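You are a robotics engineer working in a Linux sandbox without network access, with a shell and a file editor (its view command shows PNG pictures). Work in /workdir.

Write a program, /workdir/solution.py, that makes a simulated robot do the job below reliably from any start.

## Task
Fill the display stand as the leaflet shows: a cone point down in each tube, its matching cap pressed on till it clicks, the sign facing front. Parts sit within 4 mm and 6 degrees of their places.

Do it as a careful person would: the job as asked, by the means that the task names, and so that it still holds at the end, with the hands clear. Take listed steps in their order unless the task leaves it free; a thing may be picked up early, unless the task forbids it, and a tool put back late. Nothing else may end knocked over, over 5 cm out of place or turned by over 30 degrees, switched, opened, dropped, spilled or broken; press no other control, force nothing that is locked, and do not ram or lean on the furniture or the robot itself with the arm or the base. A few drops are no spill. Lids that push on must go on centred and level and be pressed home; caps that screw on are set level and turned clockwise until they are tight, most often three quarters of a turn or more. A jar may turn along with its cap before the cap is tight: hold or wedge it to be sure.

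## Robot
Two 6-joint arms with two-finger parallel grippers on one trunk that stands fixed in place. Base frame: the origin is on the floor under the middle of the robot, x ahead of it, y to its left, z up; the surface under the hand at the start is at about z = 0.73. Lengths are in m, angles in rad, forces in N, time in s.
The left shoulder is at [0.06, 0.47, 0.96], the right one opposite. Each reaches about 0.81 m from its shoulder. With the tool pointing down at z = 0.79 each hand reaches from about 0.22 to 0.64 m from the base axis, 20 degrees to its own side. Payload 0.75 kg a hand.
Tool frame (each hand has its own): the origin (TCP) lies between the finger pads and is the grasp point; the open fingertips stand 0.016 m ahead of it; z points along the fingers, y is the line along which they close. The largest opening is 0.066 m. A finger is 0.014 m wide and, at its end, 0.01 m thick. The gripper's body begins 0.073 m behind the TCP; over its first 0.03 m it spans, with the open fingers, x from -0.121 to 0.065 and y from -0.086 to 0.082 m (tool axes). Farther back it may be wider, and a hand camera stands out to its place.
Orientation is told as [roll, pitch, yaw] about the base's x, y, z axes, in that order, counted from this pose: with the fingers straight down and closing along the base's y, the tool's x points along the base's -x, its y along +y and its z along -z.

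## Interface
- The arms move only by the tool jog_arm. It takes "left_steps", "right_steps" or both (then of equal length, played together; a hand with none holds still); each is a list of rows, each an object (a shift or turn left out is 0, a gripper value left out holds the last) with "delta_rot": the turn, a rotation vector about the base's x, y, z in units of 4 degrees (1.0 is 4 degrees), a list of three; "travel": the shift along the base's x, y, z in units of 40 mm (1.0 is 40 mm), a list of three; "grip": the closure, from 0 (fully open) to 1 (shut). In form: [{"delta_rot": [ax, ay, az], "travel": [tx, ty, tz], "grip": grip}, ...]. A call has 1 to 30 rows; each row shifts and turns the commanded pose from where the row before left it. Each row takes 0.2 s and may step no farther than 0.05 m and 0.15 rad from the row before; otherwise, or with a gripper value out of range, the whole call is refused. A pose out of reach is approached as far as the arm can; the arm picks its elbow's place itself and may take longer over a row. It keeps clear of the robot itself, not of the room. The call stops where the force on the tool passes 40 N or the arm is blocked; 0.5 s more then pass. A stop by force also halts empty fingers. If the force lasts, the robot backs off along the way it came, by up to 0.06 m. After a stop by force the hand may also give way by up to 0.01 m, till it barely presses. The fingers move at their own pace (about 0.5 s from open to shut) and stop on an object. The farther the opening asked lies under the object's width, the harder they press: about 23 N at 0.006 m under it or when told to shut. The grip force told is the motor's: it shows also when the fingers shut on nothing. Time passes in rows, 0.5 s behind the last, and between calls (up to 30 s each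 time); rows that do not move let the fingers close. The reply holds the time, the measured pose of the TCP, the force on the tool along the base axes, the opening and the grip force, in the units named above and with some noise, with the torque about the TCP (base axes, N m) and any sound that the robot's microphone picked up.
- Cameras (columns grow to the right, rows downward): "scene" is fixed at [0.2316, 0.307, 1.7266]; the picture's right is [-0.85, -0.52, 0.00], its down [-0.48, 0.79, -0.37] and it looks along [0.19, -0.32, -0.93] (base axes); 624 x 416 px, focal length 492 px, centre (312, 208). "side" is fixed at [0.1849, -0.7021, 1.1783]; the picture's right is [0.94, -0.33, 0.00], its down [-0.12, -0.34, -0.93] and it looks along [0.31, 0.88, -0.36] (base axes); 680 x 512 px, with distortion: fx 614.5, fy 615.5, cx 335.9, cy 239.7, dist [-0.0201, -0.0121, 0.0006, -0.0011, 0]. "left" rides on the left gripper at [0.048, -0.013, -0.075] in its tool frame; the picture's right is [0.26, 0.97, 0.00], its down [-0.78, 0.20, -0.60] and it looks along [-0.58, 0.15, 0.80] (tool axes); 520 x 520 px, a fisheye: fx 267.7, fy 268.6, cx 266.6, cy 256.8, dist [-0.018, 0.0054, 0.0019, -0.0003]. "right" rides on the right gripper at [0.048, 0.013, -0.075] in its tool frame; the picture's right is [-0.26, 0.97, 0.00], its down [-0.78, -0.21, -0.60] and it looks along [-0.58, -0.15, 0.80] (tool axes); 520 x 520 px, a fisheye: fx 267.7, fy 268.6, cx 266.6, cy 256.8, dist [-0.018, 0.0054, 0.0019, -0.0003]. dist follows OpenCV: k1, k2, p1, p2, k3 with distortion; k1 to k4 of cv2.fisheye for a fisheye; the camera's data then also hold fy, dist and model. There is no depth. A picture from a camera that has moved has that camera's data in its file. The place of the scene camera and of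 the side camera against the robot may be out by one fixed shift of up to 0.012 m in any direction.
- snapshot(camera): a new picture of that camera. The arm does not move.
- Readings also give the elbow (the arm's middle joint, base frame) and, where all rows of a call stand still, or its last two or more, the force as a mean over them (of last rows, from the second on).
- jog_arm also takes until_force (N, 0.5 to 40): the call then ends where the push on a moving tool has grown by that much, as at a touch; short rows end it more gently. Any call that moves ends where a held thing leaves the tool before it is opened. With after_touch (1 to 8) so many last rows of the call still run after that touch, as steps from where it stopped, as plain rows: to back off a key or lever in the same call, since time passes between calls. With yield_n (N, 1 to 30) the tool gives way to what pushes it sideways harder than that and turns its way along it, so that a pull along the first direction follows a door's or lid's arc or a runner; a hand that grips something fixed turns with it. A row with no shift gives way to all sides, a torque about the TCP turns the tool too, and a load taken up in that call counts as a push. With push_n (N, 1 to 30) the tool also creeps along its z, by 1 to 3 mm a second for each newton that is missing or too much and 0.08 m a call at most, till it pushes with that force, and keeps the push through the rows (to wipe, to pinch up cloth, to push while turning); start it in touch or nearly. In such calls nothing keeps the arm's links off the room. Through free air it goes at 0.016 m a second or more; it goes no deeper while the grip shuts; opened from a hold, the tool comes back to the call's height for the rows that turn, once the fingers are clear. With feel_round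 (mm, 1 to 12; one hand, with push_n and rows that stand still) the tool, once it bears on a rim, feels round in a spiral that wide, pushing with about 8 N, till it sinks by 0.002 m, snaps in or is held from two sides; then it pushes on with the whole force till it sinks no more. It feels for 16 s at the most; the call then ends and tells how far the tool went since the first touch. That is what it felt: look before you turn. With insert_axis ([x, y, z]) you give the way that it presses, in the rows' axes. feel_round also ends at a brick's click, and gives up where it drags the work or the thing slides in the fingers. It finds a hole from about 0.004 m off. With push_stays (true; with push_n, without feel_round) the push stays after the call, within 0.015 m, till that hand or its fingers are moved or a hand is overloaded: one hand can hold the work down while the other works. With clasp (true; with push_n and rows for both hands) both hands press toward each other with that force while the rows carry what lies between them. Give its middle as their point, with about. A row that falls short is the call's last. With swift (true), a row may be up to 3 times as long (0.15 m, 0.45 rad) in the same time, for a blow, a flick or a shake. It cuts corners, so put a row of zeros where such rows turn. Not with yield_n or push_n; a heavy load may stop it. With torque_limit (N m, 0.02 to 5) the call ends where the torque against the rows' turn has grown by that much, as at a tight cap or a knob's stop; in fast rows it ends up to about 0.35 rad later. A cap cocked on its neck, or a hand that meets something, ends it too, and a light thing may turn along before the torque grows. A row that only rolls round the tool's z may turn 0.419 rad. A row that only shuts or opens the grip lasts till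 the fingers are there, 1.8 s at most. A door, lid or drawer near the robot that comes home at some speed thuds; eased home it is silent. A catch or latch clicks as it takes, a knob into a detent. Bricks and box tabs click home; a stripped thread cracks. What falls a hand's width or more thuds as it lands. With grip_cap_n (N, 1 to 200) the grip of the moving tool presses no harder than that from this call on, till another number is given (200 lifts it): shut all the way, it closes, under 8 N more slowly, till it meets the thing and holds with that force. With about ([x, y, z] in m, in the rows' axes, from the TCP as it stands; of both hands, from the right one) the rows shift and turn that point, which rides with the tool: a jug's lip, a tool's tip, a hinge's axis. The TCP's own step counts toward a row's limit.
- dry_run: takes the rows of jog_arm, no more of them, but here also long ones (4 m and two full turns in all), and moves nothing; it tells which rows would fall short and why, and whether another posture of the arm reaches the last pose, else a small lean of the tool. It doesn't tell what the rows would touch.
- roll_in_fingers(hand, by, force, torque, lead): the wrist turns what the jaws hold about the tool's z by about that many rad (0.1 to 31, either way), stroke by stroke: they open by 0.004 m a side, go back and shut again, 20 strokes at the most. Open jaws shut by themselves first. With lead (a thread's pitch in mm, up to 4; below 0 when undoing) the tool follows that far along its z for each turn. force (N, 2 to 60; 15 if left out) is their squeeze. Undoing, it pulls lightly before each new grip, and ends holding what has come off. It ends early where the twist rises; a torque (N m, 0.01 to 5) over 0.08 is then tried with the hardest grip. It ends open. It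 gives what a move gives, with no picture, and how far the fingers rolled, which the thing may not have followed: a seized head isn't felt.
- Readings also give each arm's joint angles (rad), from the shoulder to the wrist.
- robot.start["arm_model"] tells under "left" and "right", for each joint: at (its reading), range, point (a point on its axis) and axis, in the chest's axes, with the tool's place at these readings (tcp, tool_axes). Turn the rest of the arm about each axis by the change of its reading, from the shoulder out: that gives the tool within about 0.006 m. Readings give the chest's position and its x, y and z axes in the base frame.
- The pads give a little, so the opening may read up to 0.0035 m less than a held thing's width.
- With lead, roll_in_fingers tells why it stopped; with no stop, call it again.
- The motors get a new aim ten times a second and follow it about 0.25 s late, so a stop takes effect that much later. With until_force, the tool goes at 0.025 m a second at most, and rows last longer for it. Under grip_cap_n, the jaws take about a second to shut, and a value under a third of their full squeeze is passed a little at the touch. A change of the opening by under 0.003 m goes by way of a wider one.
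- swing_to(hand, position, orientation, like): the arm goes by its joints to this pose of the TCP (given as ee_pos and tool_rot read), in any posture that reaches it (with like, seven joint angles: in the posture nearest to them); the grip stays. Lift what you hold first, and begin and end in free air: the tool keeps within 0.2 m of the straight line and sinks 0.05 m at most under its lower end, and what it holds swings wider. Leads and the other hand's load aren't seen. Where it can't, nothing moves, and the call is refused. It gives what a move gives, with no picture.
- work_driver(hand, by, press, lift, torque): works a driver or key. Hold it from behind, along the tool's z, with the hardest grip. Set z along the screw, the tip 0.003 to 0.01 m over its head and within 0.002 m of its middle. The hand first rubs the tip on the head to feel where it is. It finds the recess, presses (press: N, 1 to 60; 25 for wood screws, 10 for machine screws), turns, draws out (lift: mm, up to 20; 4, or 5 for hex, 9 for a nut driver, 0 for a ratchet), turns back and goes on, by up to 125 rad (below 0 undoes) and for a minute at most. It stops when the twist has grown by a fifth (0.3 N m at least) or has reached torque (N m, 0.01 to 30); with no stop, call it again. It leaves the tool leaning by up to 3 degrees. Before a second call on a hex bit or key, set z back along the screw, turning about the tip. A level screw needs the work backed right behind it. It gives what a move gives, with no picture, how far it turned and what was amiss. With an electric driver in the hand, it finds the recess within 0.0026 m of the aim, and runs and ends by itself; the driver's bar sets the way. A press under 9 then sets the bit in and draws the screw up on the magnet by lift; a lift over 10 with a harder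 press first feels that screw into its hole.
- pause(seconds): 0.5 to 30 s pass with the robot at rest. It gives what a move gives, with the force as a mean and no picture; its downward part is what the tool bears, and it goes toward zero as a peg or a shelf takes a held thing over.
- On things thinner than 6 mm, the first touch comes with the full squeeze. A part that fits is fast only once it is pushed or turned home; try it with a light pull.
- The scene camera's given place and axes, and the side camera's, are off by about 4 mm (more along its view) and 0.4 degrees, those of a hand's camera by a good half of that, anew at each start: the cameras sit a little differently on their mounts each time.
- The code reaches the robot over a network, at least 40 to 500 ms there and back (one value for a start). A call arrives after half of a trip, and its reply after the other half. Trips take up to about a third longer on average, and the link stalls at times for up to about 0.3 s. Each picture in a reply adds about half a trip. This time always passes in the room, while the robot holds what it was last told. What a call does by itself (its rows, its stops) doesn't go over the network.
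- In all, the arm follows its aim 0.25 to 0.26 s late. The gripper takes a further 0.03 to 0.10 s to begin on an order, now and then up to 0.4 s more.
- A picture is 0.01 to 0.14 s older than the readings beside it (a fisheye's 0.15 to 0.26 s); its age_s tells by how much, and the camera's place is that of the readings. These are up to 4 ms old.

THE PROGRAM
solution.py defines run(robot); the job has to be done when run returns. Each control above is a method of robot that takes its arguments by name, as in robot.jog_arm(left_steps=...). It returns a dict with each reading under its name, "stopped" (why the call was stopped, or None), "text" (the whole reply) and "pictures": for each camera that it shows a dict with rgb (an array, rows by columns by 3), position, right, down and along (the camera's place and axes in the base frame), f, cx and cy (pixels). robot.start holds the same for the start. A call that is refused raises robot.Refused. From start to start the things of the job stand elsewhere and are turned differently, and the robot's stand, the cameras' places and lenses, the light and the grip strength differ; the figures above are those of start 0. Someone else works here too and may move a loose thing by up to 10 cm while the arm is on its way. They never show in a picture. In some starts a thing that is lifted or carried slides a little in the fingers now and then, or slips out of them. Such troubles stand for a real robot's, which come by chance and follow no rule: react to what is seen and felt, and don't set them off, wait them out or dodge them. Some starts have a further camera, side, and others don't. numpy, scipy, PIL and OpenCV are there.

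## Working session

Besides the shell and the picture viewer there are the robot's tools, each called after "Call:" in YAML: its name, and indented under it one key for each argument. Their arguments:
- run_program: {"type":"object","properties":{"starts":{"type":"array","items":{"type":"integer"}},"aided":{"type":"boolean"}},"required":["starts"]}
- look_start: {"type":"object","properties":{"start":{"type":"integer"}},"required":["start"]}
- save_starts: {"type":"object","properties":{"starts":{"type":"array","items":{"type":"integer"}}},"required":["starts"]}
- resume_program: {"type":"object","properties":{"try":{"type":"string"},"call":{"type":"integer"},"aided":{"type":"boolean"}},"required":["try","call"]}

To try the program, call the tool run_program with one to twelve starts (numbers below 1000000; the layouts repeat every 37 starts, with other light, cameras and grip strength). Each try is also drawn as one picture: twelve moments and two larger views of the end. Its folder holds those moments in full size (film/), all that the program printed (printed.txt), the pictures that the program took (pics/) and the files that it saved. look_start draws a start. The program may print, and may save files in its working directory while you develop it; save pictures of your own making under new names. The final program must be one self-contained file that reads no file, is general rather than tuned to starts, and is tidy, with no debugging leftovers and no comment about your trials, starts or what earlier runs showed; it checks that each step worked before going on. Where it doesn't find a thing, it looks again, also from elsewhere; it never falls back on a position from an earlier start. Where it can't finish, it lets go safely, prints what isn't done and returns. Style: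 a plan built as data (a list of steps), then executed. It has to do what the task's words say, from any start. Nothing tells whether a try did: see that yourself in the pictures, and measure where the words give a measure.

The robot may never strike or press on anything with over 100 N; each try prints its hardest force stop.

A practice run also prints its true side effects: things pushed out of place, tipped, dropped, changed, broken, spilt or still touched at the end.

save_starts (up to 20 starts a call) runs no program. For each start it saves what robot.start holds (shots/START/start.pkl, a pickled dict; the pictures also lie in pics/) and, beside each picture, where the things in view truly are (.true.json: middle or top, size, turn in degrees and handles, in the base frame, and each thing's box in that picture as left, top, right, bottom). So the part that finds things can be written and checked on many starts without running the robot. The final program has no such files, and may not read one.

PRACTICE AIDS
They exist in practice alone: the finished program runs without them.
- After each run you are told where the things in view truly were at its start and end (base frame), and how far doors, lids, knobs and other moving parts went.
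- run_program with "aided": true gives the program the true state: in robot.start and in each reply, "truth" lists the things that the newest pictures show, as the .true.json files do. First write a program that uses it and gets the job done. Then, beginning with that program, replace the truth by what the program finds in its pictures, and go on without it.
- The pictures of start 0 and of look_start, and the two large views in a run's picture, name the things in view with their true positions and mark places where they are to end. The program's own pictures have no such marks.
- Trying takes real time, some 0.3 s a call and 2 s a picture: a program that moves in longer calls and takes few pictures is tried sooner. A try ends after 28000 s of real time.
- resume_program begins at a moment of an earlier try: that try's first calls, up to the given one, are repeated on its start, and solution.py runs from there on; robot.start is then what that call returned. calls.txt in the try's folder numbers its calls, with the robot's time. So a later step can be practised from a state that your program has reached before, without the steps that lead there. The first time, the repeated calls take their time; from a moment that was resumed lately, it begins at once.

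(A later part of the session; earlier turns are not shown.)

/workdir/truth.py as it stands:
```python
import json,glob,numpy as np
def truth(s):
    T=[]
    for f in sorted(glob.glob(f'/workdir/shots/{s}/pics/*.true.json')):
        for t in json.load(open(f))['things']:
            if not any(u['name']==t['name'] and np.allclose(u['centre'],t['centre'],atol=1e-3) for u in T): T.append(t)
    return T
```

```bash
cd /workdir/runs/004_start6; ls . pics; cut -c1-200 printed.txt | head -85; head -5 calls.txt
```

```text
.:
calls.txt
film
film.png
log.pkl
pics
printed.txt
solution.py

pics:
000_left.json
000_left.png
000_right.json
000_right.png
000_scene.json
000_scene.png
000_side.json
000_side.png
002_scene.json
002_scene.png
004_left.json
004_left.png
009_left.json
009_left.png
011_left.json
011_left.png
063_left.json
063_left.png
064_side.json
064_side.png
067_left.json
067_left.png
069_left.json
069_left.png
072_left.json
072_left.png
075_left.json
075_left.png
077_left.json
077_left.png
079_left.json
079_left.png
082_left.json
082_left.png
/workdir/runs/004_start6 3.13.15 (main, Aug  5 2026, 12:25:43) [GCC 15.3.0] 2 ['Refused', 'start']
go right [ 0.  -0.3  0. ] [0. 0. 0.] -> 2.7 [0.2823, -0.3674, 1.0574] [0.0, 0.014, 0.003] [6.3, 3.6, 1.5] 0.0659 None [] 2.68
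t: 2.7
left_ee_pos: [0.4773, 0.3655, 0.996]
left_tool_rot: [0.004, 0.014, -0.002]
left_force: [-3.4, -0.2, -1.9]
left_moment: [0.01, -0.19, -0.02]
left_grip_width: 0.066
left_gripper_force: 0.2
left_joint angles: [0.246, 0.264, 0.0, 1.435, 0.0, 1.457, 0.243]
left_elbow: [0.1911, 0.4387, 1.2355]
right_ee_pos: [0.2823, -0.3674, 1.0574]
right_tool_rot: [0.0, 0.014, 0.003]
right_force: [6.3, 3.6, 1.5]
right_moment: [0.1, -0.31, -0.03]
right_grip_width: 0.0659
right_gripper_force: 0.1
right_joint angles: [0.428, -0.368, 0.0, 1.953, 0.005, 1.571, 0.422]
right_elbow: [0.0134, -0.4917, 1.2614]
right joints allow a turn about the tool's z of: [2.618, -3.316]
chest position: [0.0001, 0.0, 0.9601]
chest axes: [[1.0, 0.0, 0.0], [0.0, 1.0, 0.0], [0.0, 0.0, 1.0]]
snap scene None 1.5
taken
go left [-0.0776 -0.2345 -0.0457] [0. 0. 0.] -> 5.5 [0.3995, 0.1342, 0.9501] [0.005, 0.009, -0.002] [-10.3, 9.4, -4.0] 0.066 None [] 2.3
snap left None 2.0
go left [0. 0. 0.] [0. 0. 0.] -> 6.6 [0.3996, 0.133, 0.9502] [0.005, 0.009, -0.002] [-9.2, 10.3, -2.6] 0.066 None [] 0.86
go left [0. 0. 0.] [0. 0. 0.] -> 7.5 [0.3997, 0.1329, 0.9503] [0.005, 0.007, -0.002] [-8.2, 9.3, -2.8] 0.066 None [] 0.92
go left [ 0.    0.   -0.06] [0. 0. 0.] -> 8.6 [0.401, 0.1321, 0.8976] [0.004, 0.002, -0.002] [2.0, -0.9, 3.6] 0.066 None [] 1.13
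snap left None 2.29
go left [ 0.03  0.   -0.05] [0. 0. 0.] -> 10.0 [0.4237, 0.1341, 0.8423] [0.016, 0.012, 0.0] [-9.1, 8.1, 1.0] 0.066 None [] 1.3
snap left None 1.99
go left [0.001 0.    0.   ] [0. 0. 0.] -> 11.2 [0.4263, 0.132, 0.8421] [0.01, 0.007, -0.002] [-10.9, 8.8, -0.1] 0.066 None [] 0.89
go left [0.001 0.    0.   ] [0. 0. 0.] -> 12.1 [0.4277, 0.133, 0.8413] [0.01, 0.008, 0.0] [-9.0, 9.9, 0.0] 0.066 None [] 0.85
go left [0.001 0.    0.   ] [0. 0. 0.] -> 13.0 [0.4296, 0.1329, 0.8417] [0.01, 0.007, -0.002] [-10.9, 7.5, 0.6] 0.066 None [] 0.97
go left [0.001 0.    0.   ] [0. 0. 0.] -> 13.8 [0.4301, 0.1328, 0.8421] [0.01, 0.007, -0.002] [-10.7, 9.3, -0.5] 0.066 None [] 0.97
go left [0.001 0.    0.   ] [0. 0. 0.] -> 14.7 [0.4315, 0.133, 0.841] [0.01, 0.007, -0.002] [-10.8, 9.4, 0.6] 0.066 None [] 1.48
go left [0.001 0.    0.   ] [0. 0. 0.] -> 15.6 [0.4333, 0.1331, 0.841] [0.01, 0.007, -0.002] [-10.9, 8.4, 0.2] 0.066 None [] 0.83
go left [-0.001  0.     0.   ] [0. 0. 0.] -> 16.5 [0.4335, 0.133, 0.8411] [0.01, 0.007, -0.002] [-6.3, 6.5, 0.3] 0.066 None [] 0.81
go left [-0.001  0.     0.   ] [0. 0. 0.] -> 17.4 [0.4336, 0.133, 0.8411] [0.01, 0.007, -0.002] [1.3, -0.9, 1.6] 0.066 None [] 0.78
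go left [-0.001  0.     0.   ] [0. 0. 0.] -> 18.3 [0.4331, 0.1326, 0.8409] [0.01, 0.007, -0.002] [1.6, -1.0, 1.9] 0.066 None [] 0.81
go left [-0.001  0.     0.   ] [0. 0. 0.] -> 19.2 [0.433, 0.1326, 0.8407] [0.01, 0.007, -0.002] [4.9, -4.7, 2.6] 0.066 None [] 0.84
go left [-0.001  0.     0.   ] [0. 0. 0.] -> 20.1 [0.4313, 0.1328, 0.8393] [0.014, 0.01, -0.002] [4.9, -3.7, 0.8] 0.066 None [] 1.37
go left [-0.001  0.     0.   ] [0. 0. 0.] -> 21.0 [0.4307, 0.1322, 0.8389] [0.014, 0.01, -0.002] [5.0, -4.4, 2.6] 0.066 None [] 1.01
go left [-0.001  0.     0.   ] [0. 0. 0.] -> 21.8 [0.4285, 0.1333, 0.8365] [0.018, 0.014, -0.002] [6.3, -4.9, 0.5] 0.066 None [] 0.84
go left [-0.001  0.     0.   ] [0. 0. 0.] -> 22.7 [0.4283, 0.1334, 0.8363] [0.018, 0.014, -0.002] [6.9, -5.7, -0.8] 0.066 None [] 0.88
go left [0.    0.001 0.   ] [0. 0. 0.] -> 23.6 [0.427, 0.1347, 0.8341] [0.021, 0.017, -0.002] [7.6, -7.7, 0.4] 0.066 None [] 0.8
go left [0.    0.001 0.   ] [0. 0. 0.] -> 24.5 [0.4262, 0.1354, 0.8332] [0.022, 0.02, -0.002] [8.2, -7.2, -0.4] 0.066 None [] 0.85
go left [0.    0.001 0.   ] [0. 0. 0.] -> 25.4 [0.426, 0.1356, 0.8328] [0.022, 0.02, -0.002] [8.2, -8.3, -1.1] 0.066 None [] 1.25
go left [0.    0.001 0.   ] [0. 0. 0.] -> 26.2 [0.4254, 0.1369, 0.8314] [0.025, 0.023, -0.002] [8.2, -8.2, -0.8] 0.066 None [] 0.84
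go left [0.    0.001 0.   ] [0. 0. 0.] -> 27.1 [0.4254, 0.1371, 0.8313] [0.025, 0.023, 0.0] [8.3, -7.8, -0.9] 0.066 None [] 0.79
go left [0.    0.001 0.   ] [0. 0. 0.] -> 28.0 [0.4244, 0.1386, 0.8293] [0.027, 0.024, -0.002] [9.3, -8.9, -1.8] 0.066 None [] 1.08
go left [ 0.    -0.001  0.   ] [0. 0. 0.] -> 28.9 [0.4244, 0.1388, 0.8293] [0.027, 0.024, 0.0] [7.7, -6.4, -2.2] 0.066 None [] 1.03
go left [ 0.    -0.001  0.   ] [0. 0. 0.] -> 29.8 [0.4244, 0.1388, 0.8294] [0.027, 0.024, 0.0] [1.1, -0.3, -2.5] 0.066 None [] 1.01
go left [ 0.    -0.001  0.   ] [0. 0. 0.] -> 30.7 [0.4244, 0.1387, 0.8297] [0.027, 0.024, -0.002] [0.6, 0.0, -2.2] 0.066 None [] 1.26
go left [ 0.    -0.001  0.   ] [0. 0. 0.] -> 31.6 [0.4243, 0.1383, 0.8299] [0.027, 0.022, -0.002] [-2.7, 3.8, -3.2] 0.066 None [] 0.91
go left [ 0.    -0.001  0.   ] [0. 0. 0.] -> 32.4 [0.4245, 0.1373, 0.8311] [0.024, 0.021, -0.002] [-5.6, 5.9, -2.6] 0.066 None [] 0.93
go left [ 0.    -0.001  0.   ] [0. 0. 0.] -> 33.3 [0.4247, 0.1357, 0.8327] [0.023, 0.019, -0.002] [-5.7, 6.5, -1.7] 0.066 None [] 0.96
go left [ 0.    -0.001  0.   ] [0. 0. 0.] -> 34.2 [0.4242, 0.135, 0.8331] [0.023, 0.019, -0.002] [-4.7, 4.7, -2.2] 0.066 None [] 0.93
go left [ 0.    -0.001  0.   ] [0. 0. 0.] -> 35.1 [0.425, 0.1341, 0.8343] [0.021, 0.017, -0.002] [-6.3, 6.8, -2.3] 0.066 None [] 0.79
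go left [0.    0.    0.001] [0. 0. 0.] -> 35.9 [0.4248, 0.1329, 0.8352] [0.021, 0.017, -0.002] [-5.8, 6.1, -2.7] 0.066 None [] 1.17
go left [0.    0.    0.001] [0. 0. 0.] -> 36.8 [0.4249, 0.1328, 0.8356] [0.021, 0.017, -0.002] [-4.3, 5.0, -1.4] 0.066 None [] 1.03
go left [0.    0.    0.001] [0. 0. 0.] -> 37.7 [0.4244, 0.1332, 0.8358] [0.023, 0.019, -0.002] [-4.4, 4.3, -1.8] 0.066 None [] 0.81
go left [0.    0.    0.001] [0. 0. 0.] -> 38.6 [0.4244, 0.1332, 0.8361] [0.023, 0.019, -0.002] [-6.3, 5.6, -3.4] 0.066 None [] 0.8
go left [0.    0.    0.001] [0. 0. 0.] -> 39.5 [0.4245, 0.1329, 0.8367] [0.024, 0.021, -0.002] [-3.9, 4.7, -2.3] 0.066 None [] 0.9
go left [0.    0.    0.001] [0. 0. 0.] -> 40.4 [0.4243, 0.133, 0.8371] [0.024, 0.023, -0.002] [-5.2, 4.7, -4.2] 0.066 None [] 0.97
go left [0.    0.    0.001] [0. 0. 0.] -> 41.2 [0.4242, 0.1334, 0.8377] [0.026, 0.023, -0.002] [-4.2, 4.2, -3.1] 0.066 None [] 1.46
go left [0.    0.    0.001] [0. 0. 0.] -> 42.1 [0.4243, 0.1332, 0.838] [0.026, 0.023, -0.002] [-3.2, 4.2, -3.5] 0.066 None [] 1.03
go left [ 0.     0.    -0.001] [0. 0. 0.] -> 43.0 [0.4242, 0.1331, 0.8381] [0.026, 0.023, -0.002] [-2.3, 3.1, -2.6] 0.066 None [] 0.92
go left [ 0.     0.    -0.001] [0. 0. 0.] -> 43.9 [0.4243, 0.1329, 0.8383] [0.024, 0.021, -0.002] [-1.9, 3.4, -1.0] 0.066 None [] 0.88
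go left [ 0.     0.    -0.001] [0. 0. 0.] -> 44.8 [0.4245, 0.1327, 0.8385] [0.024, 0.021, -0.002] [-2.0, 2.0, -0.3] 0.066 None [] 0.95
go left [ 0.     0.    -0.001] [0. 0. 0.] -> 45.7 [0.4249, 0.1323, 0.8387] [0.023, 0.019, -0.002] [-2.1, 2.1, 0.2] 0.066 None [] 1.04
go left [ 0.     0.    -0.001] [0. 0. 0.] -> 46.5 [0.4256, 0.1317, 0.8387] [0.021, 0.015, -0.002] [3.7, -3.4, -0.2] 0.066 None [] 1.33
go left [ 0.     0.    -0.001] [0. 0. 0.] -> 47.4 [0.4258, 0.1315, 0.8387] [0.019, 0.015, -0.002] [2.3, -1.3, 1.1] 0.066 None [] 0.83
go left [ 0.     0.    -0.001] [0. 0. 0.] -> 48.3 [0.4263, 0.1309, 0.8386] [0.017, 0.013, -0.001] [5.2, -3.8, 1.5] 0.066 None [] 0.87
go left [ 0.     0.    -0.001] [0. 0. 0.] -> 49.3 [0.4263, 0.1309, 0.8385] [0.016, 0.013, -0.003] [1.2, -1.6, 1.1] 0.066 None [] 0.94
snap left None 1.85
snap side None 1.94
go left [0. 0. 0.] [0. 0. 1.] -> 52.8 [0.4255, 0.1319, 0.8381] [0.023, -0.012, 0.995] [-3.3, 4.5, 0.3] 0.066 None [] 2.85
snap left None 2.35
go left [0. 0. 0.] [ 0.  0. -2.] -> 57.7 [0.4257, 0.1301, 0.8363] [-0.003, 0.014, -1.0] [3.1, -3.8, -0.3] 0.066 None [] 4.88
snap left None 1.97
go left [0.  0.  0.1] [0. 0. 1.] -> 60.7 [0.4258, 0.1313, 0.9206] [0.035, 0.037, -0.005] [-0.2, 0.7, -5.1] 0.0331 None [] 2.35
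snap left None 1.84
go left [0.15 0.16 0.  ] [0. 0. 0.] -> 63.3 [0.5759, 0.2899, 0.941] [0.007, 0.009, -0.004] [-17.9, 6.5, -4.5] 0.0002 None [] 2.1
1 2.7 s jog_arm
2 2.9 s snapshot
3 5.5 s jog_arm
4 5.6 s snapshot
5 6.6 s jog_arm
```

```bash
cd /workdir; cat > mont.py <<'E'
import cv2,numpy as np,sys
def mont(ims,out,cols=3,scale=1.0):
    ims=[cv2.imread(i) if isinstance(i,str) else i for i in ims]
    if scale!=1: ims=[cv2.resize(i,None,fx=scale,fy=scale,interpolation=cv2.INTER_CUBIC if scale>1 else cv2.INTER_AREA) for i in ims]
    h=max(i.shape[0] for i in ims); w=max(i.shape[1] for i in ims)
    rows=(len(ims)+cols-1)//cols
    M=np.zeros((rows*h,cols*w,3),np.uint8)
    for k,i in enumerate(ims): M[k//cols*h:k//cols*h+i.shape[0],k%cols*w:k%cols*w+i.shape[1]]=i
    cv2.imwrite(out,M)
if __name__=='__main__':
    mont(sys.argv[3:],'/workdir/v/m.png',int(sys.argv[1]),float(sys.argv[2]))
E
cd runs/004_start6/pics; python3 /workdir/mont.py 3 1.0 004_left.png 009_left.png 063_left.png 067_left.png 069_left.png 075_left.png 077_left.png 079_left.png 082_left.png
```

```text
(no output)
```

View /workdir/v/m.png

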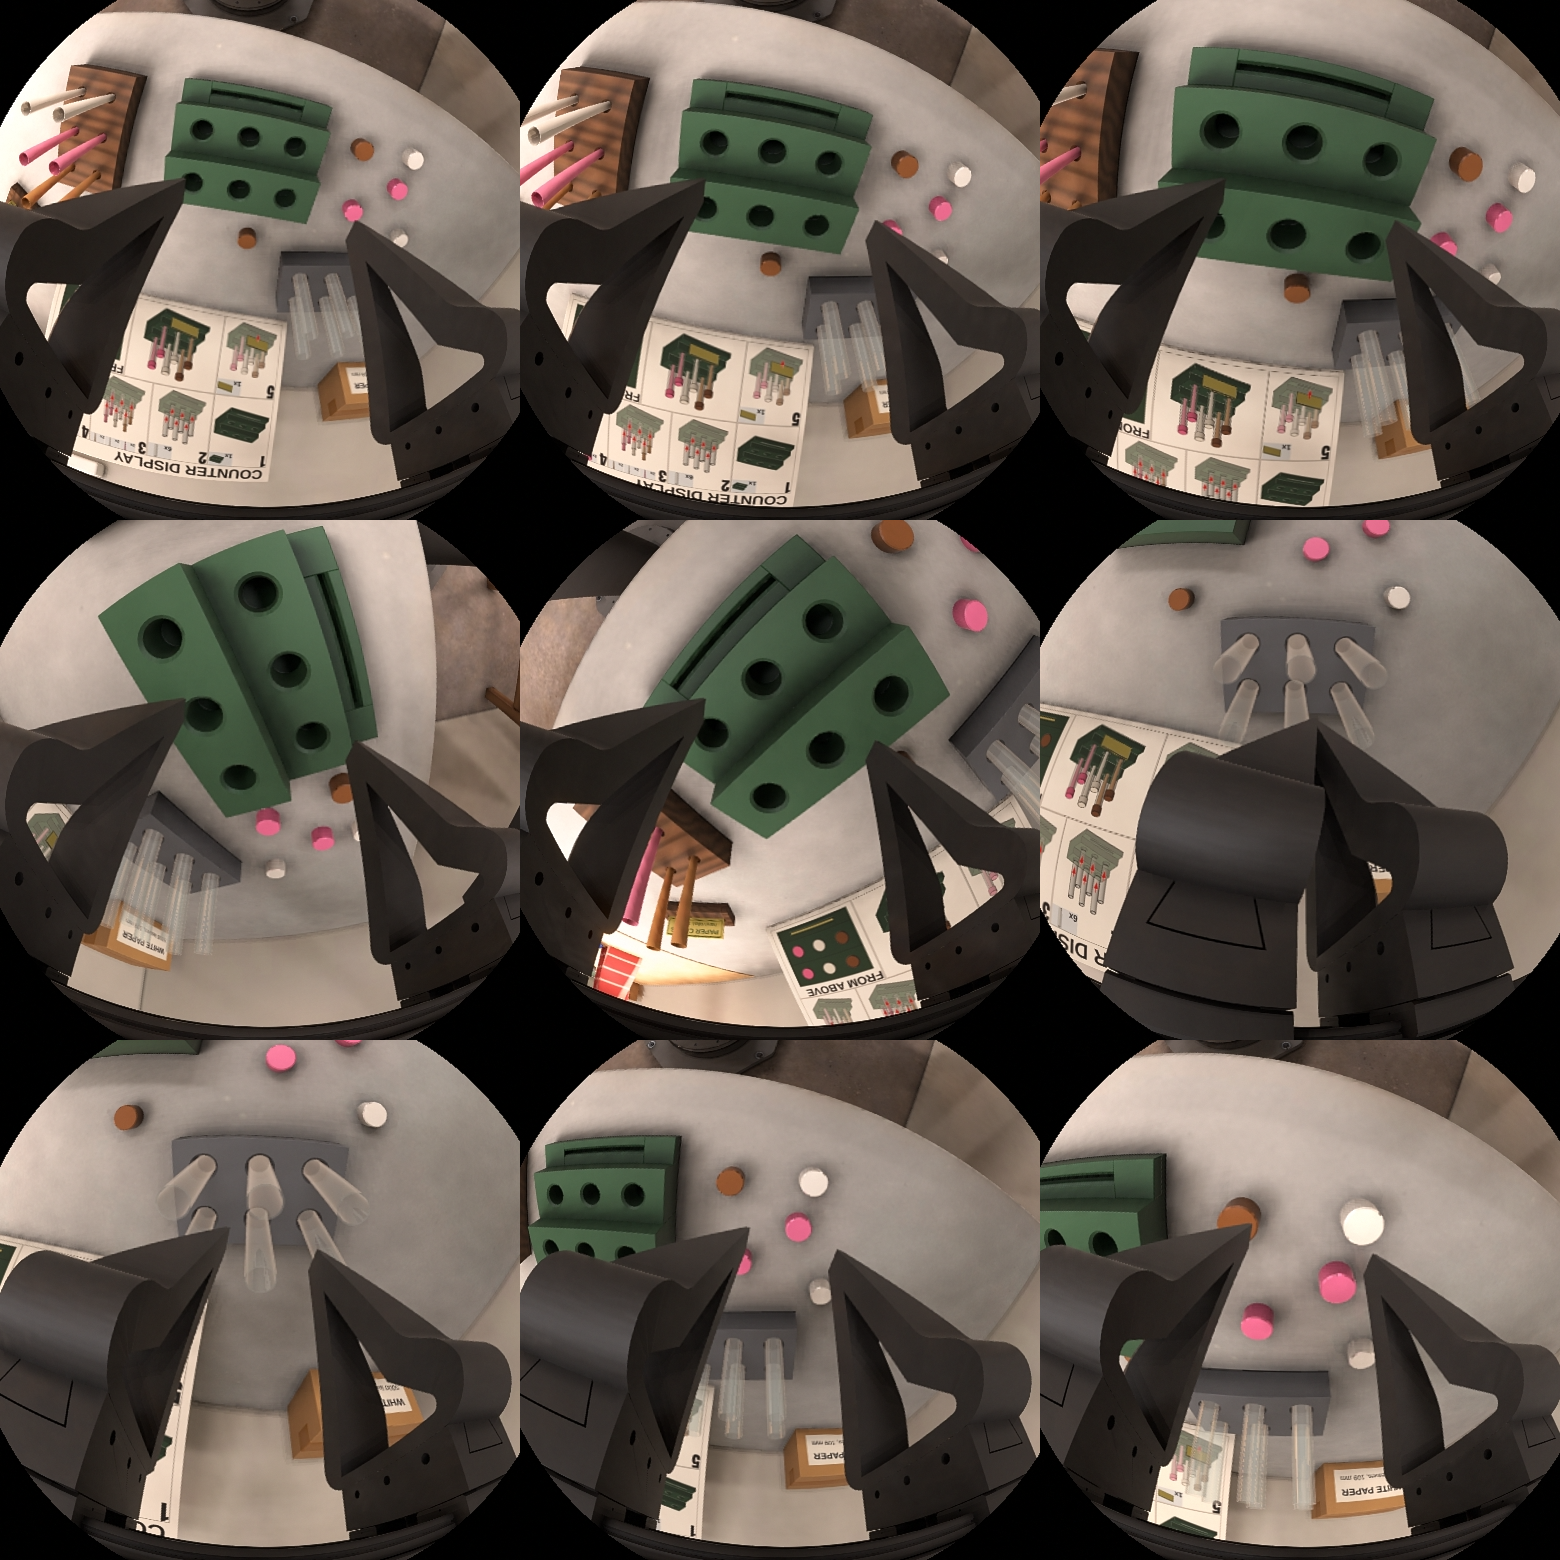

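```bash
cd /workdir; python3 -c "
import cv2,numpy as np
from mont import mont
p='runs/004_start6/pics/'
def g(f,x0,y0,x1,y1,s,gam=0.6):
    im=cv2.imread(p+f)[y0:y1,x0:x1]
    im=(255*(im/255.)**gam).astype(np.uint8)
    return cv2.resize(im,None,fx=s,fy=s,interpolation=cv2.INTER_CUBIC)
mont([g('063_left.png',100,30,420,300,3),g('067_left.png',80,0,400,320,3)],'v/m.png',2)
"
```

```text
(no output)
```

View /workdir/v/m.png

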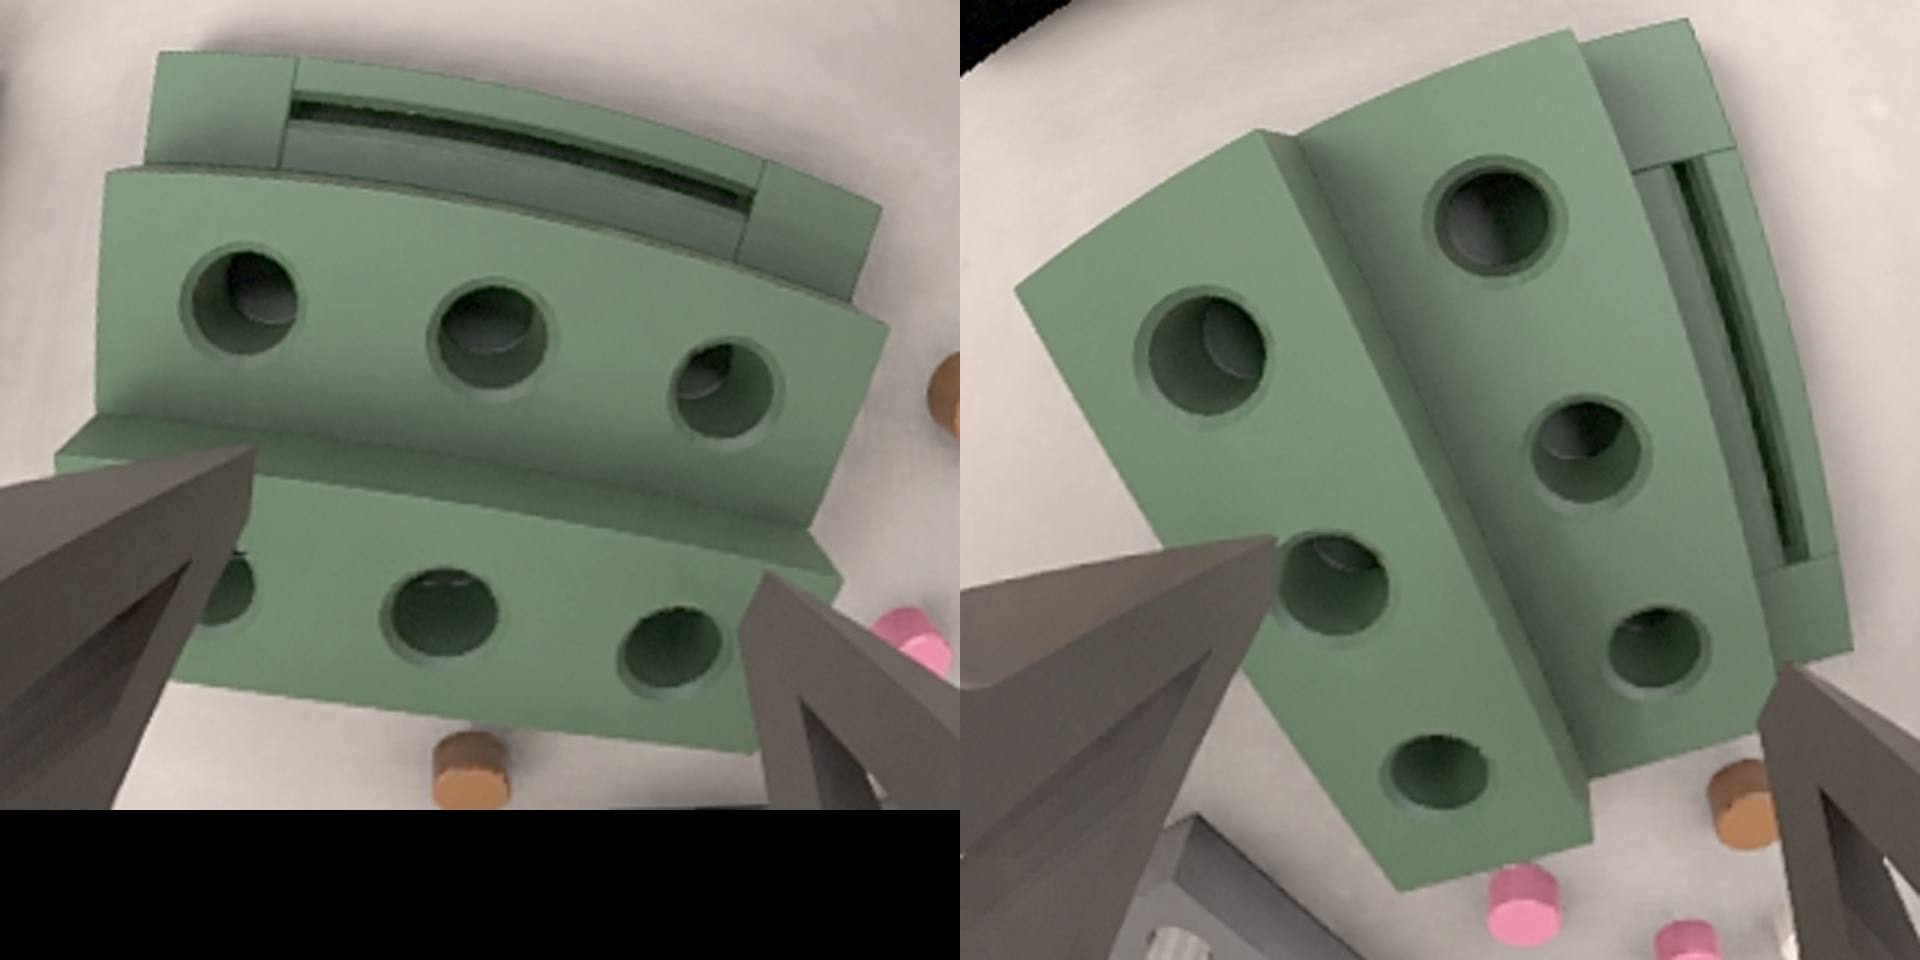

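```bash
cd /workdir; mkdir -p src; cat > src/a_geom.py <<'E'
"""Fill the display stand: tubes, cones, caps and sign, in the leaflet's order."""
import itertools
from dataclasses import dataclass, field

import cv2
import numpy as np
from scipy import ndimage, optimize
from scipy.spatial.transform import Rotation

# ---------------------------------------------------------------- geometry

UP = np.array([0.0, 0.0, 1.0])
TOOL_DOWN = np.diag([-1.0, 1.0, -1.0])


def unit(v):
    v = np.asarray(v, float)
    return v / np.maximum(np.linalg.norm(v, axis=-1, keepdims=True), 1e-12)


def wrap(a):
    return (a + np.pi) % (2 * np.pi) - np.pi


def rot(v):
    return cv2.Rodrigues(np.asarray(v, float))[0]


def rotvec(R):
    return Rotation.from_matrix(R).as_rotvec()


def pose(R=None, p=(0, 0, 0)):
    T = np.eye(4)
    if R is not None:
        T[:3, :3] = R
    T[:3, 3] = p
    return T


def flat_pose(x, y, yaw, z):
    return pose(rot([0, 0, yaw]), [x, y, z])


def yaw_of(T):
    return np.arctan2(T[1, 0], T[0, 0])


def inv(T):
    return pose(T[:3, :3].T, -T[:3, :3].T @ T[:3, 3])


def apply(T, P):
    return np.asarray(P, float) @ T[:3, :3].T + T[:3, 3]


def shifted(T, d):
    return pose(T[:3, :3], T[:3, 3] + d)


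def nudged(T, v):
    """T shifted by v[:3] and turned about its own origin by v[3:], in the outer axes."""
    return pose(rot(v[3:]) @ T[:3, :3], T[:3, 3] + v[:3])


def gap(A, B):
    """The shift and turn that take A to B."""
    return np.r_[B[:3, 3] - A[:3, 3], rotvec(B[:3, :3] @ A[:3, :3].T)]


def tool_axes(heading, tilt):
    """Fingers pointing along the heading, tilted up from straight down; the jaws close level."""
    return rot([0, 0, heading]) @ rot([0, -tilt, 0]) @ TOOL_DOWN


def nearest_rotation(M):
    U, _, Vt = np.linalg.svd(M)
    return U @ Vt


class Picture:
    """A picture with its lens; T is the camera's pose as the robot tells it."""

    def __init__(self, data):
        self.rgb = np.ascontiguousarray(data["rgb"])
        self.height, self.width = self.rgb.shape[:2]
        self.focal = np.array([data["f"], data.get("fy", data["f"])], float)
        self.centre = np.array([data["cx"], data["cy"]], float) - 0.5
        self.fisheye = data.get("model") == "fisheye"
        self.dist = np.array(data.get("dist", np.zeros(5)), float)
        axes = np.column_stack([data["right"], data["down"], data["along"]])
        self.T = pose(nearest_rotation(axes), data["position"])

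    def _fisheye_radius(self, angle):
        s, k = angle * angle, self.dist
        return angle * (1 + s * (k[0] + s * (k[1] + s * (k[2] + s * k[3]))))

    def _distort(self, xy):
        k1, k2, p1, p2, k3 = self.dist
        x, y = xy[..., 0], xy[..., 1]
        s = np.minimum(x * x + y * y, 1.5)
        g = 1 + s * (k1 + s * (k2 + s * k3))
        return np.stack([x * g + 2 * p1 * x * y + p2 * (s + 2 * x * x),
                         y * g + p1 * (s + 2 * y * y) + 2 * p2 * x * y], -1)

    def pixels(self, P):
        """Pixels of points given in the camera's axes."""
        if self.fisheye:
            r = np.maximum(np.hypot(P[..., 0], P[..., 1]), 1e-9)
            angle = np.minimum(np.arctan2(r, P[..., 2]), 1.6)
            xy = P[..., :2] * (self._fisheye_radius(angle) / r)[..., None]
        else:
            xy = self._distort(P[..., :2] / np.maximum(P[..., 2:], 1e-3))
        return xy * self.focal + self.centre

    def rays(self, px):
        """Unit rays of pixels, in the camera's axes."""
        xy = (np.asarray(px, float) - self.centre) / self.focal
        if self.fisheye:
            r = np.maximum(np.linalg.norm(xy, axis=-1), 1e-9)
            angle = r.copy()
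            for _ in range(5):
                angle = angle + r - self._fisheye_radius(angle)
            return np.concatenate([xy * (np.sin(angle) / r)[..., None], np.cos(angle)[..., None]], -1)
        plain = xy.copy()
        for _ in range(5):
            plain = plain + xy - self._distort(plain)
        return unit(np.concatenate([plain, np.ones_like(plain[..., :1])], -1))

    def project(self, camera, P):
        return self.pixels((np.asarray(P, float) - camera[:3, 3]) @ camera[:3, :3])

    def on_level(self, camera, px, z):
        """Where the rays of pixels meet the level z."""
        d = self.rays(px) @ camera[:3, :3].T
        reach = (z - camera[2, 3]) / np.minimum(d[..., 2], -1e-3)
        return camera[:3, 3] + d * reach[..., None]
E
cat > t1.py <<'E'
import sys; sys.path.insert(0,'src')
from a_geom import *
import json,pickle
def load(path):
    d=json.load(open(path.replace('.png','.json'))); d['rgb']=cv2.imread(path)[:,:,::-1]; return Picture(d)
if __name__=='__main__':
  A=load('runs/004_start6/pics/063_left.png');B=load('runs/004_start6/pics/067_left.png')
  S=flat_pose(.427,.131,np.radians(-87),.73)
  def model(g):
    h1,h2,y1,y2,sx,ya,yb=g;W=.075;D=.06;h3=.056
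    return dict(a=(W,-D,h1),b=(-W,-D,h1),c=(W,y1,h2),d=(-W,y1,h2),e=(W,y2,h2),f=(-W,y2,h2),g=(W,y2,h3),h=(-W,y2,h3),i=(W,D,h3),j=(-W,D,h3),k=(sx,ya,h2),l=(0,ya,h2),m=(-sx,ya,h2),n=(sx,yb,h3),o=(0,yb,h3),p=(-sx,yb,h3))
  oa=dict(a=(160,51),b=(881,207),c=(106,172),d=(889,328),e=(97,414),f=(807,528),g=(56,455),h=(843,580),j=(753,752),k=(244,301),l=(492,338),m=(726,392),o=(444,617),p=(673,655))
  ob=dict(a=(1688,19),b=(1853,650),c=(1571,30),e=(1297,134),f=(1590,778),g=(1258,128),h=(1593,841),i=(1015,290),j=(1400,891),k=(1494,221),l=(1588,455),m=(1658,652),n=(1203,356),p=(1436,776))
  def res(x):
    m=model(x[12:]);r=[]
    for pic,o,off,v in((A,oa,(100,30),x[:6]),(B,ob,(80-320,0),x[6:12])):
        px=(np.array(list(o.values()))+.5)/3-.5+off
        r.append((pic.project(nudged(pic.T,v),apply(S,[m[k] for k in o]))-px).ravel())
    return np.concatenate(r)
  s=optimize.least_squares(res,np.r_[np.zeros(12),.02,.036,-.035,.012,.046,-.012,.036])
  np.set_printoptions(precision=4,suppress=True,linewidth=160)
  print(s.x[:6],s.x[6:12],s.x[12:],np.std(s.fun))
E
python3 t1.py
python3 - <<'E'
import sys; sys.path.insert(0,'/workdir')
from truth import *
def need(p,z,sh,R=0.598):
    d=np.hypot(p[0]-.06,p[1]-sh)
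    for t in range(0,91):
        h=z+.2*np.cos(np.radians(t))-.96
        if np.sqrt(R*R-h*h)+.2*np.sin(np.radians(t))>=d: return t
    return 99
for s in range(37):
    T=truth(s); g=lambda n:[t for t in T if n in t['name']]
    st=g('stand')[0]; a=np.radians(st['yaw']); Rm=np.array([[np.cos(a),-np.sin(a)],[np.sin(a),np.cos(a)]])
    H=[(np.array(st['centre'][:2])+Rm@[x,y],z) for y,z in((-.012,.853),(.036,.873)) for x in(-.046,0,.046)]
    print(s,'tubeL',max(need(t['centre'],.9,.47) for t in g('tube')),max(need(p,z+.03,.47) for p,z in H),'coneR',max(need(t['centre'],.88,-.47) for t in g('cone')),[need(p,z+.09,-.47) for p,z in H],'coneL',sorted(need(t['centre'],.86,.47) for t in g('cone')),max(need(p,z+.09,.47) for p,z in H))
E
```

```text
[-0.0004 -0.0033 -0.0052  0.0444 -0.0462  0.0074] [-0.0003 -0.0015 -0.0049  0.045  -0.044   0.0037] [ 0.0153  0.0353 -0.036   0.012   0.0462 -0.0125  0.0362] 0.3647398530320643
0 tubeL 0 10 coneR 0 [32, 23, 15, 25, 15, 7] coneL [20, 21, 22, 32, 32, 33] 15
1 tubeL 0 6 coneR 10 [17, 11, 6, 7, 1, 0] coneL [41, 52, 53, 70, 78, 99] 11
2 tubeL 9 45 coneR 21 [37, 28, 19, 50, 40, 31] coneL [54, 70, 75, 99, 99, 99] 49
3 tubeL 0 0 coneR 0 [34, 26, 20, 47, 40, 33] coneL [0, 0, 2, 8, 10, 13] 0
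4 tubeL 9 23 coneR 0 [7, 0, 0, 20, 13, 7] coneL [51, 63, 71, 99, 99, 99] 27
5 tubeL 0 0 coneR 6 [36, 27, 19, 27, 19, 11] coneL [32, 35, 39, 44, 48, 52] 1
6 tubeL 7 0 coneR 8 [49, 36, 26, 61, 47, 35] coneL [2, 10, 11, 19, 20, 28] 0
7 tubeL 0 0 coneR 0 [26, 16, 6, 36, 26, 16] coneL [12, 17, 22, 24, 27, 34] 0
8 tubeL 0 21 coneR 0 [0, 0, 2, 8, 11, 16] coneL [29, 34, 40, 41, 46, 53] 25
9 tubeL 0 2 coneR 0 [15, 2, 0, 16, 4, 0] coneL [42, 50, 56, 61, 68, 99] 7
10 tubeL 16 0 coneR 0 [7, 13, 19, 21, 26, 32] coneL [10, 14, 18, 21, 24, 28] 0
11 tubeL 0 8 coneR 0 [4, 0, 0, 13, 3, 0] coneL [29, 38, 38, 48, 50, 63] 13
12 tubeL 18 14 coneR 5 [52, 40, 30, 68, 53, 42] coneL [15, 23, 24, 32, 32, 41] 19
13 tubeL 0 44 coneR 0 [50, 38, 29, 41, 31, 21] coneL [2, 9, 13, 19, 24, 30] 48
14 tubeL 16 25 coneR 1 [25, 38, 54, 26, 39, 54] coneL [34, 41, 46, 49, 54, 66] 28
15 tubeL 6 18 coneR 18 [31, 26, 22, 21, 16, 11] coneL [44, 53, 58, 68, 76, 99] 23
16 tubeL 0 0 coneR 0 [0, 0, 0, 15, 14, 14] coneL [14, 18, 22, 25, 29, 33] 0
17 tubeL 4 0 coneR 4 [12, 21, 30, 24, 32, 42] coneL [20, 29, 29, 38, 38, 48] 0
18 tubeL 0 0 coneR 0 [0, 0, 0, 4, 7, 10] coneL [27, 35, 37, 46, 49, 61] 0
19 tubeL 6 10 coneR 12 [14, 25, 37, 23, 34, 46] coneL [42, 52, 55, 67, 70, 99] 14
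20 tubeL 0 0 coneR 14 [20, 32, 46, 25, 37, 51] coneL [24, 32, 33, 42, 44, 55] 0
21 tubeL 4 24 coneR 0 [21, 30, 41, 14, 23, 33] coneL [17, 24, 26, 34, 37, 46] 28
22 tubeL 0 4 coneR 0 [0, 0, 0, 0, 0, 0] coneL [31, 38, 43, 47, 50, 61] 8
23 tubeL 38 53 coneR 6 [36, 28, 20, 49, 40, 32] coneL [54, 67, 99, 99, 99, 99] 56
24 tubeL 22 18 coneR 0 [11, 0, 0, 15, 3, 0] coneL [29, 35, 41, 41, 47, 55] 23
25 tubeL 5 0 coneR 5 [35, 23, 12, 43, 31, 20] coneL [36, 44, 49, 53, 58, 75] 2
26 tubeL 0 18 coneR 0 [27, 14, 2, 31, 18, 6] coneL [26, 32, 37, 38, 43, 51] 23
27 tubeL 0 0 coneR 10 [46, 33, 20, 44, 30, 18] coneL [9, 16, 19, 23, 25, 32] 0
28 tubeL 25 13 coneR 4 [31, 18, 5, 34, 21, 8] coneL [40, 49, 52, 62, 65, 99] 17
29 tubeL 0 30 coneR 17 [33, 22, 12, 43, 32, 22] coneL [77, 99, 99, 99, 99, 99] 34
30 tubeL 0 26 coneR 4 [21, 9, 0, 25, 13, 1] coneL [50, 63, 67, 99, 99, 99] 31
31 tubeL 8 12 coneR 0 [7, 19, 31, 5, 17, 29] coneL [26, 34, 37, 46, 50, 62] 17
32 tubeL 0 5 coneR 0 [15, 25, 35, 8, 18, 29] coneL [6, 13, 15, 20, 22, 29] 10
33 tubeL 0 0 coneR 0 [14, 6, 0, 26, 18, 11] coneL [18, 22, 27, 29, 33, 38] 5
34 tubeL 0 0 coneR 0 [31, 18, 5, 33, 20, 7] coneL [4, 10, 14, 16, 19, 26] 0
35 tubeL 21 12 coneR 8 [12, 19, 26, 25, 31, 39] coneL [28, 36, 38, 46, 47, 59] 16
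36 tubeL 0 3 coneR 0 [23, 35, 49, 29, 41, 56] coneL [10, 11, 12, 21, 21, 23] 7
```

```bash
cd /workdir; cat > t2.py <<'E'
import sys; sys.path.insert(0,'src')
from a_geom import *
import pickle
np.set_printoptions(precision=4,suppress=True,linewidth=160)
st=pickle.load(open('shots/6/start.pkl','rb')); L=pickle.load(open('runs/004_start6/log.pkl','rb'))
m=st['arm_model']['left']; J=[0,1,3,4,5,6]
def fk(q):
    T=pose(None,[0,0,.96])
    for j in J:
        R=rot(unit(m['axis'][j])*(q[j]-m['at'][j])); p=np.array(m['point'][j]); T=T@pose(R,p-R@p)
    return T@pose(nearest_rotation(np.array(m['tool_axes']).T),m['tcp'])
print(L[0].keys()); print(L[1].keys(), L[0]['left_joint angles'], L[0]['left_ee_pos'])
for r in L[::5]:
    if 'left_ee_pos' in r:
        T=pose(Rotation.from_euler('xyz',r['left_tool_rot']).as_matrix()@TOOL_DOWN,r['left_ee_pos'])
        print(gap(fk(r['left_joint angles']),T),r['left_joint angles'])
for r in L:
    if 'left' in r.get('pictures',{}):
        C=Picture(r['pictures']['left']).T; print(gap(np.eye(4),inv(T)@C))
    elif 'left_ee_pos' in r: T=pose(Rotation.from_euler('xyz',r['left_tool_rot']).as_matrix()@TOOL_DOWN,r['left_ee_pos'])
for h in ('left','right'):
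  for s in (0,1,2,3):
    st=pickle.load(open(f'shots/{s}/start.pkl','rb'));m=st['arm_model'][h]
    P=np.array(m['point']);print(np.linalg.norm(P[3]-P[1]),np.linalg.norm(P[5]-P[3]),np.linalg.norm(m['tcp']-P[5]),gap(np.eye(4),fk(np.array([0,0,0,np.pi/2,0,np.pi/2,0]))@inv(pose(TOOL_DOWN))))
E
python3 t2.py
```

```text
dict_keys(['stopped', 'text', 't', 'left_ee_pos', 'left_tool_rot', 'left_force', 'left_moment', 'left_grip_width', 'left_gripper_force', 'left_joint angles', 'left_elbow', 'right_ee_pos', 'right_tool_rot', 'right_force', 'right_moment', 'right_grip_width', 'right_gripper_force', 'right_joint angles', 'right_elbow', "right joints allow a turn about the tool's z of", 'chest position', 'chest axes', 'truth', 'pictures'])
dict_keys(['stopped', 'text', 'taken', 'truth', 'pictures']) [0.246, 0.264, 0.0, 1.435, 0.0, 1.457, 0.243] [0.4773, 0.3655, 0.996]
[-0.0002  0.0004  0.      0.0006  0.0008  0.0002] [0.246, 0.264, 0.0, 1.435, 0.0, 1.457, 0.243]
[-0.0003 -0.0001  0.0007 -0.0009 -0.001  -0.0001] [0.78, 0.456, 0.0, 1.295, 0.002, 1.401, 0.777]
[-0.0008  0.0001 -0.0004  0.001   0.0006 -0.002 ] [0.745, 0.642, 0.0, 1.349, -0.002, 1.162, 0.745]
[-0.0001  0.0002 -0.      0.0004 -0.0002 -0.002 ] [0.735, 0.658, 0.0, 1.325, -0.002, 1.171, 0.735]
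[-0.0002  0.0002 -0.0003  0.0023  0.0006 -0.001 ] [0.738, 0.658, 0.0, 1.33, -0.002, 1.169, 0.737]
[ 0.0002  0.0002 -0.0002 -0.0005  0.0002  0.0003] [0.742, 0.658, 0.0, 1.353, -0.003, 1.161, 0.74]
[-0.0004 -0.0002  0.0004  0.0005 -0.0003  0.0002] [0.738, 0.658, 0.0, 1.37, -0.003, 1.15, 0.738]
[ 0.      0.0006  0.0002  0.0012 -0.0001  0.0003] [0.744, 0.656, 0.0, 1.36, -0.003, 1.155, 0.742]
[-0.     -0.0001  0.0003 -0.0003 -0.0014  0.0003] [0.747, 0.656, 0.0, 1.349, -0.003, 1.168, 0.745]
[-0.     -0.0002  0.0001  0.0007  0.0004  0.0002] [0.747, 0.654, 0.0, 1.344, -0.003, 1.178, 0.745]
[ 0.0003  0.0006 -0.0003  0.0018 -0.001   0.0003] [0.749, 0.654, 0.0, 1.34, -0.003, 1.173, 0.747]
[ 0.0002 -0.0001  0.0002 -0.0003 -0.0009  0.0006] [0.747, 0.581, 0.0, 1.185, 0.0, 1.428, 0.74]
[-0.0003 -0.0001 -0.0001  0.0013  0.0004 -0.0001] [0.518, 0.065, 0.0, 1.724, -0.005, 1.388, 0.518]
[ 0.0478 -0.0128 -0.0752 -0.5437 -0.4198  1.2646]
[ 0.048  -0.0121 -0.0751 -0.5431 -0.4219  1.2638]
[ 0.0475 -0.0121 -0.0754 -0.5413 -0.4199  1.265 ]
[ 0.0481 -0.0121 -0.0757 -0.5437 -0.4196  1.2641]
[ 0.0473 -0.0127 -0.0755 -0.5439 -0.4182  1.2628]
[ 0.0481 -0.0123 -0.0755 -0.5436 -0.4194  1.2654]
[ 0.048  -0.0122 -0.0761 -0.5435 -0.4195  1.2638]
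[ 0.0472 -0.0121 -0.0763 -0.5432 -0.4188  1.2649]
[ 0.0481 -0.0119 -0.075  -0.5437 -0.4194  1.2659]
[ 0.0487 -0.012  -0.0756 -0.5422 -0.4195  1.2641]
[ 0.0481 -0.0121 -0.0741 -0.5429 -0.415   1.2672]
0.30579602678910006 0.30006009398118905 0.1997162737485356 [ 0.4196  0.47    1.0603  0.0001 -0.0007  0.0008]
0.3058217291168173 0.3000008833320329 0.19971852693228037 [ 0.4196  0.4699  1.0603 -0.     -0.0007  0.0009]
0.305861308438972 0.30000649992958484 0.19971965351462034 [ 0.4197  0.47    1.0603 -0.0001 -0.0009  0.0007]
0.3058910917303739 0.3000125997354111 0.19971206773753056 [ 0.4196  0.47    1.0602  0.     -0.0007  0.0008]
0.3058590852010121 0.29995287963278505 0.1998154398438719 [ 0.4196 -0.47    1.0602 -0.0001 -0.0009 -0.0007]
0.3058941973951124 0.2999104199590271 0.1998101348780887 [ 0.4197 -0.47    1.0602  0.     -0.0008 -0.0008]
0.3058592650223302 0.2999974333223536 0.1997380534600255 [ 0.4196 -0.47    1.0603  0.     -0.0007 -0.0009]
0.3058472494563258 0.29999674998239567 0.1998162656041795 [ 0.4198 -0.47    1.0602 -0.0001 -0.0008 -0.0008]
```

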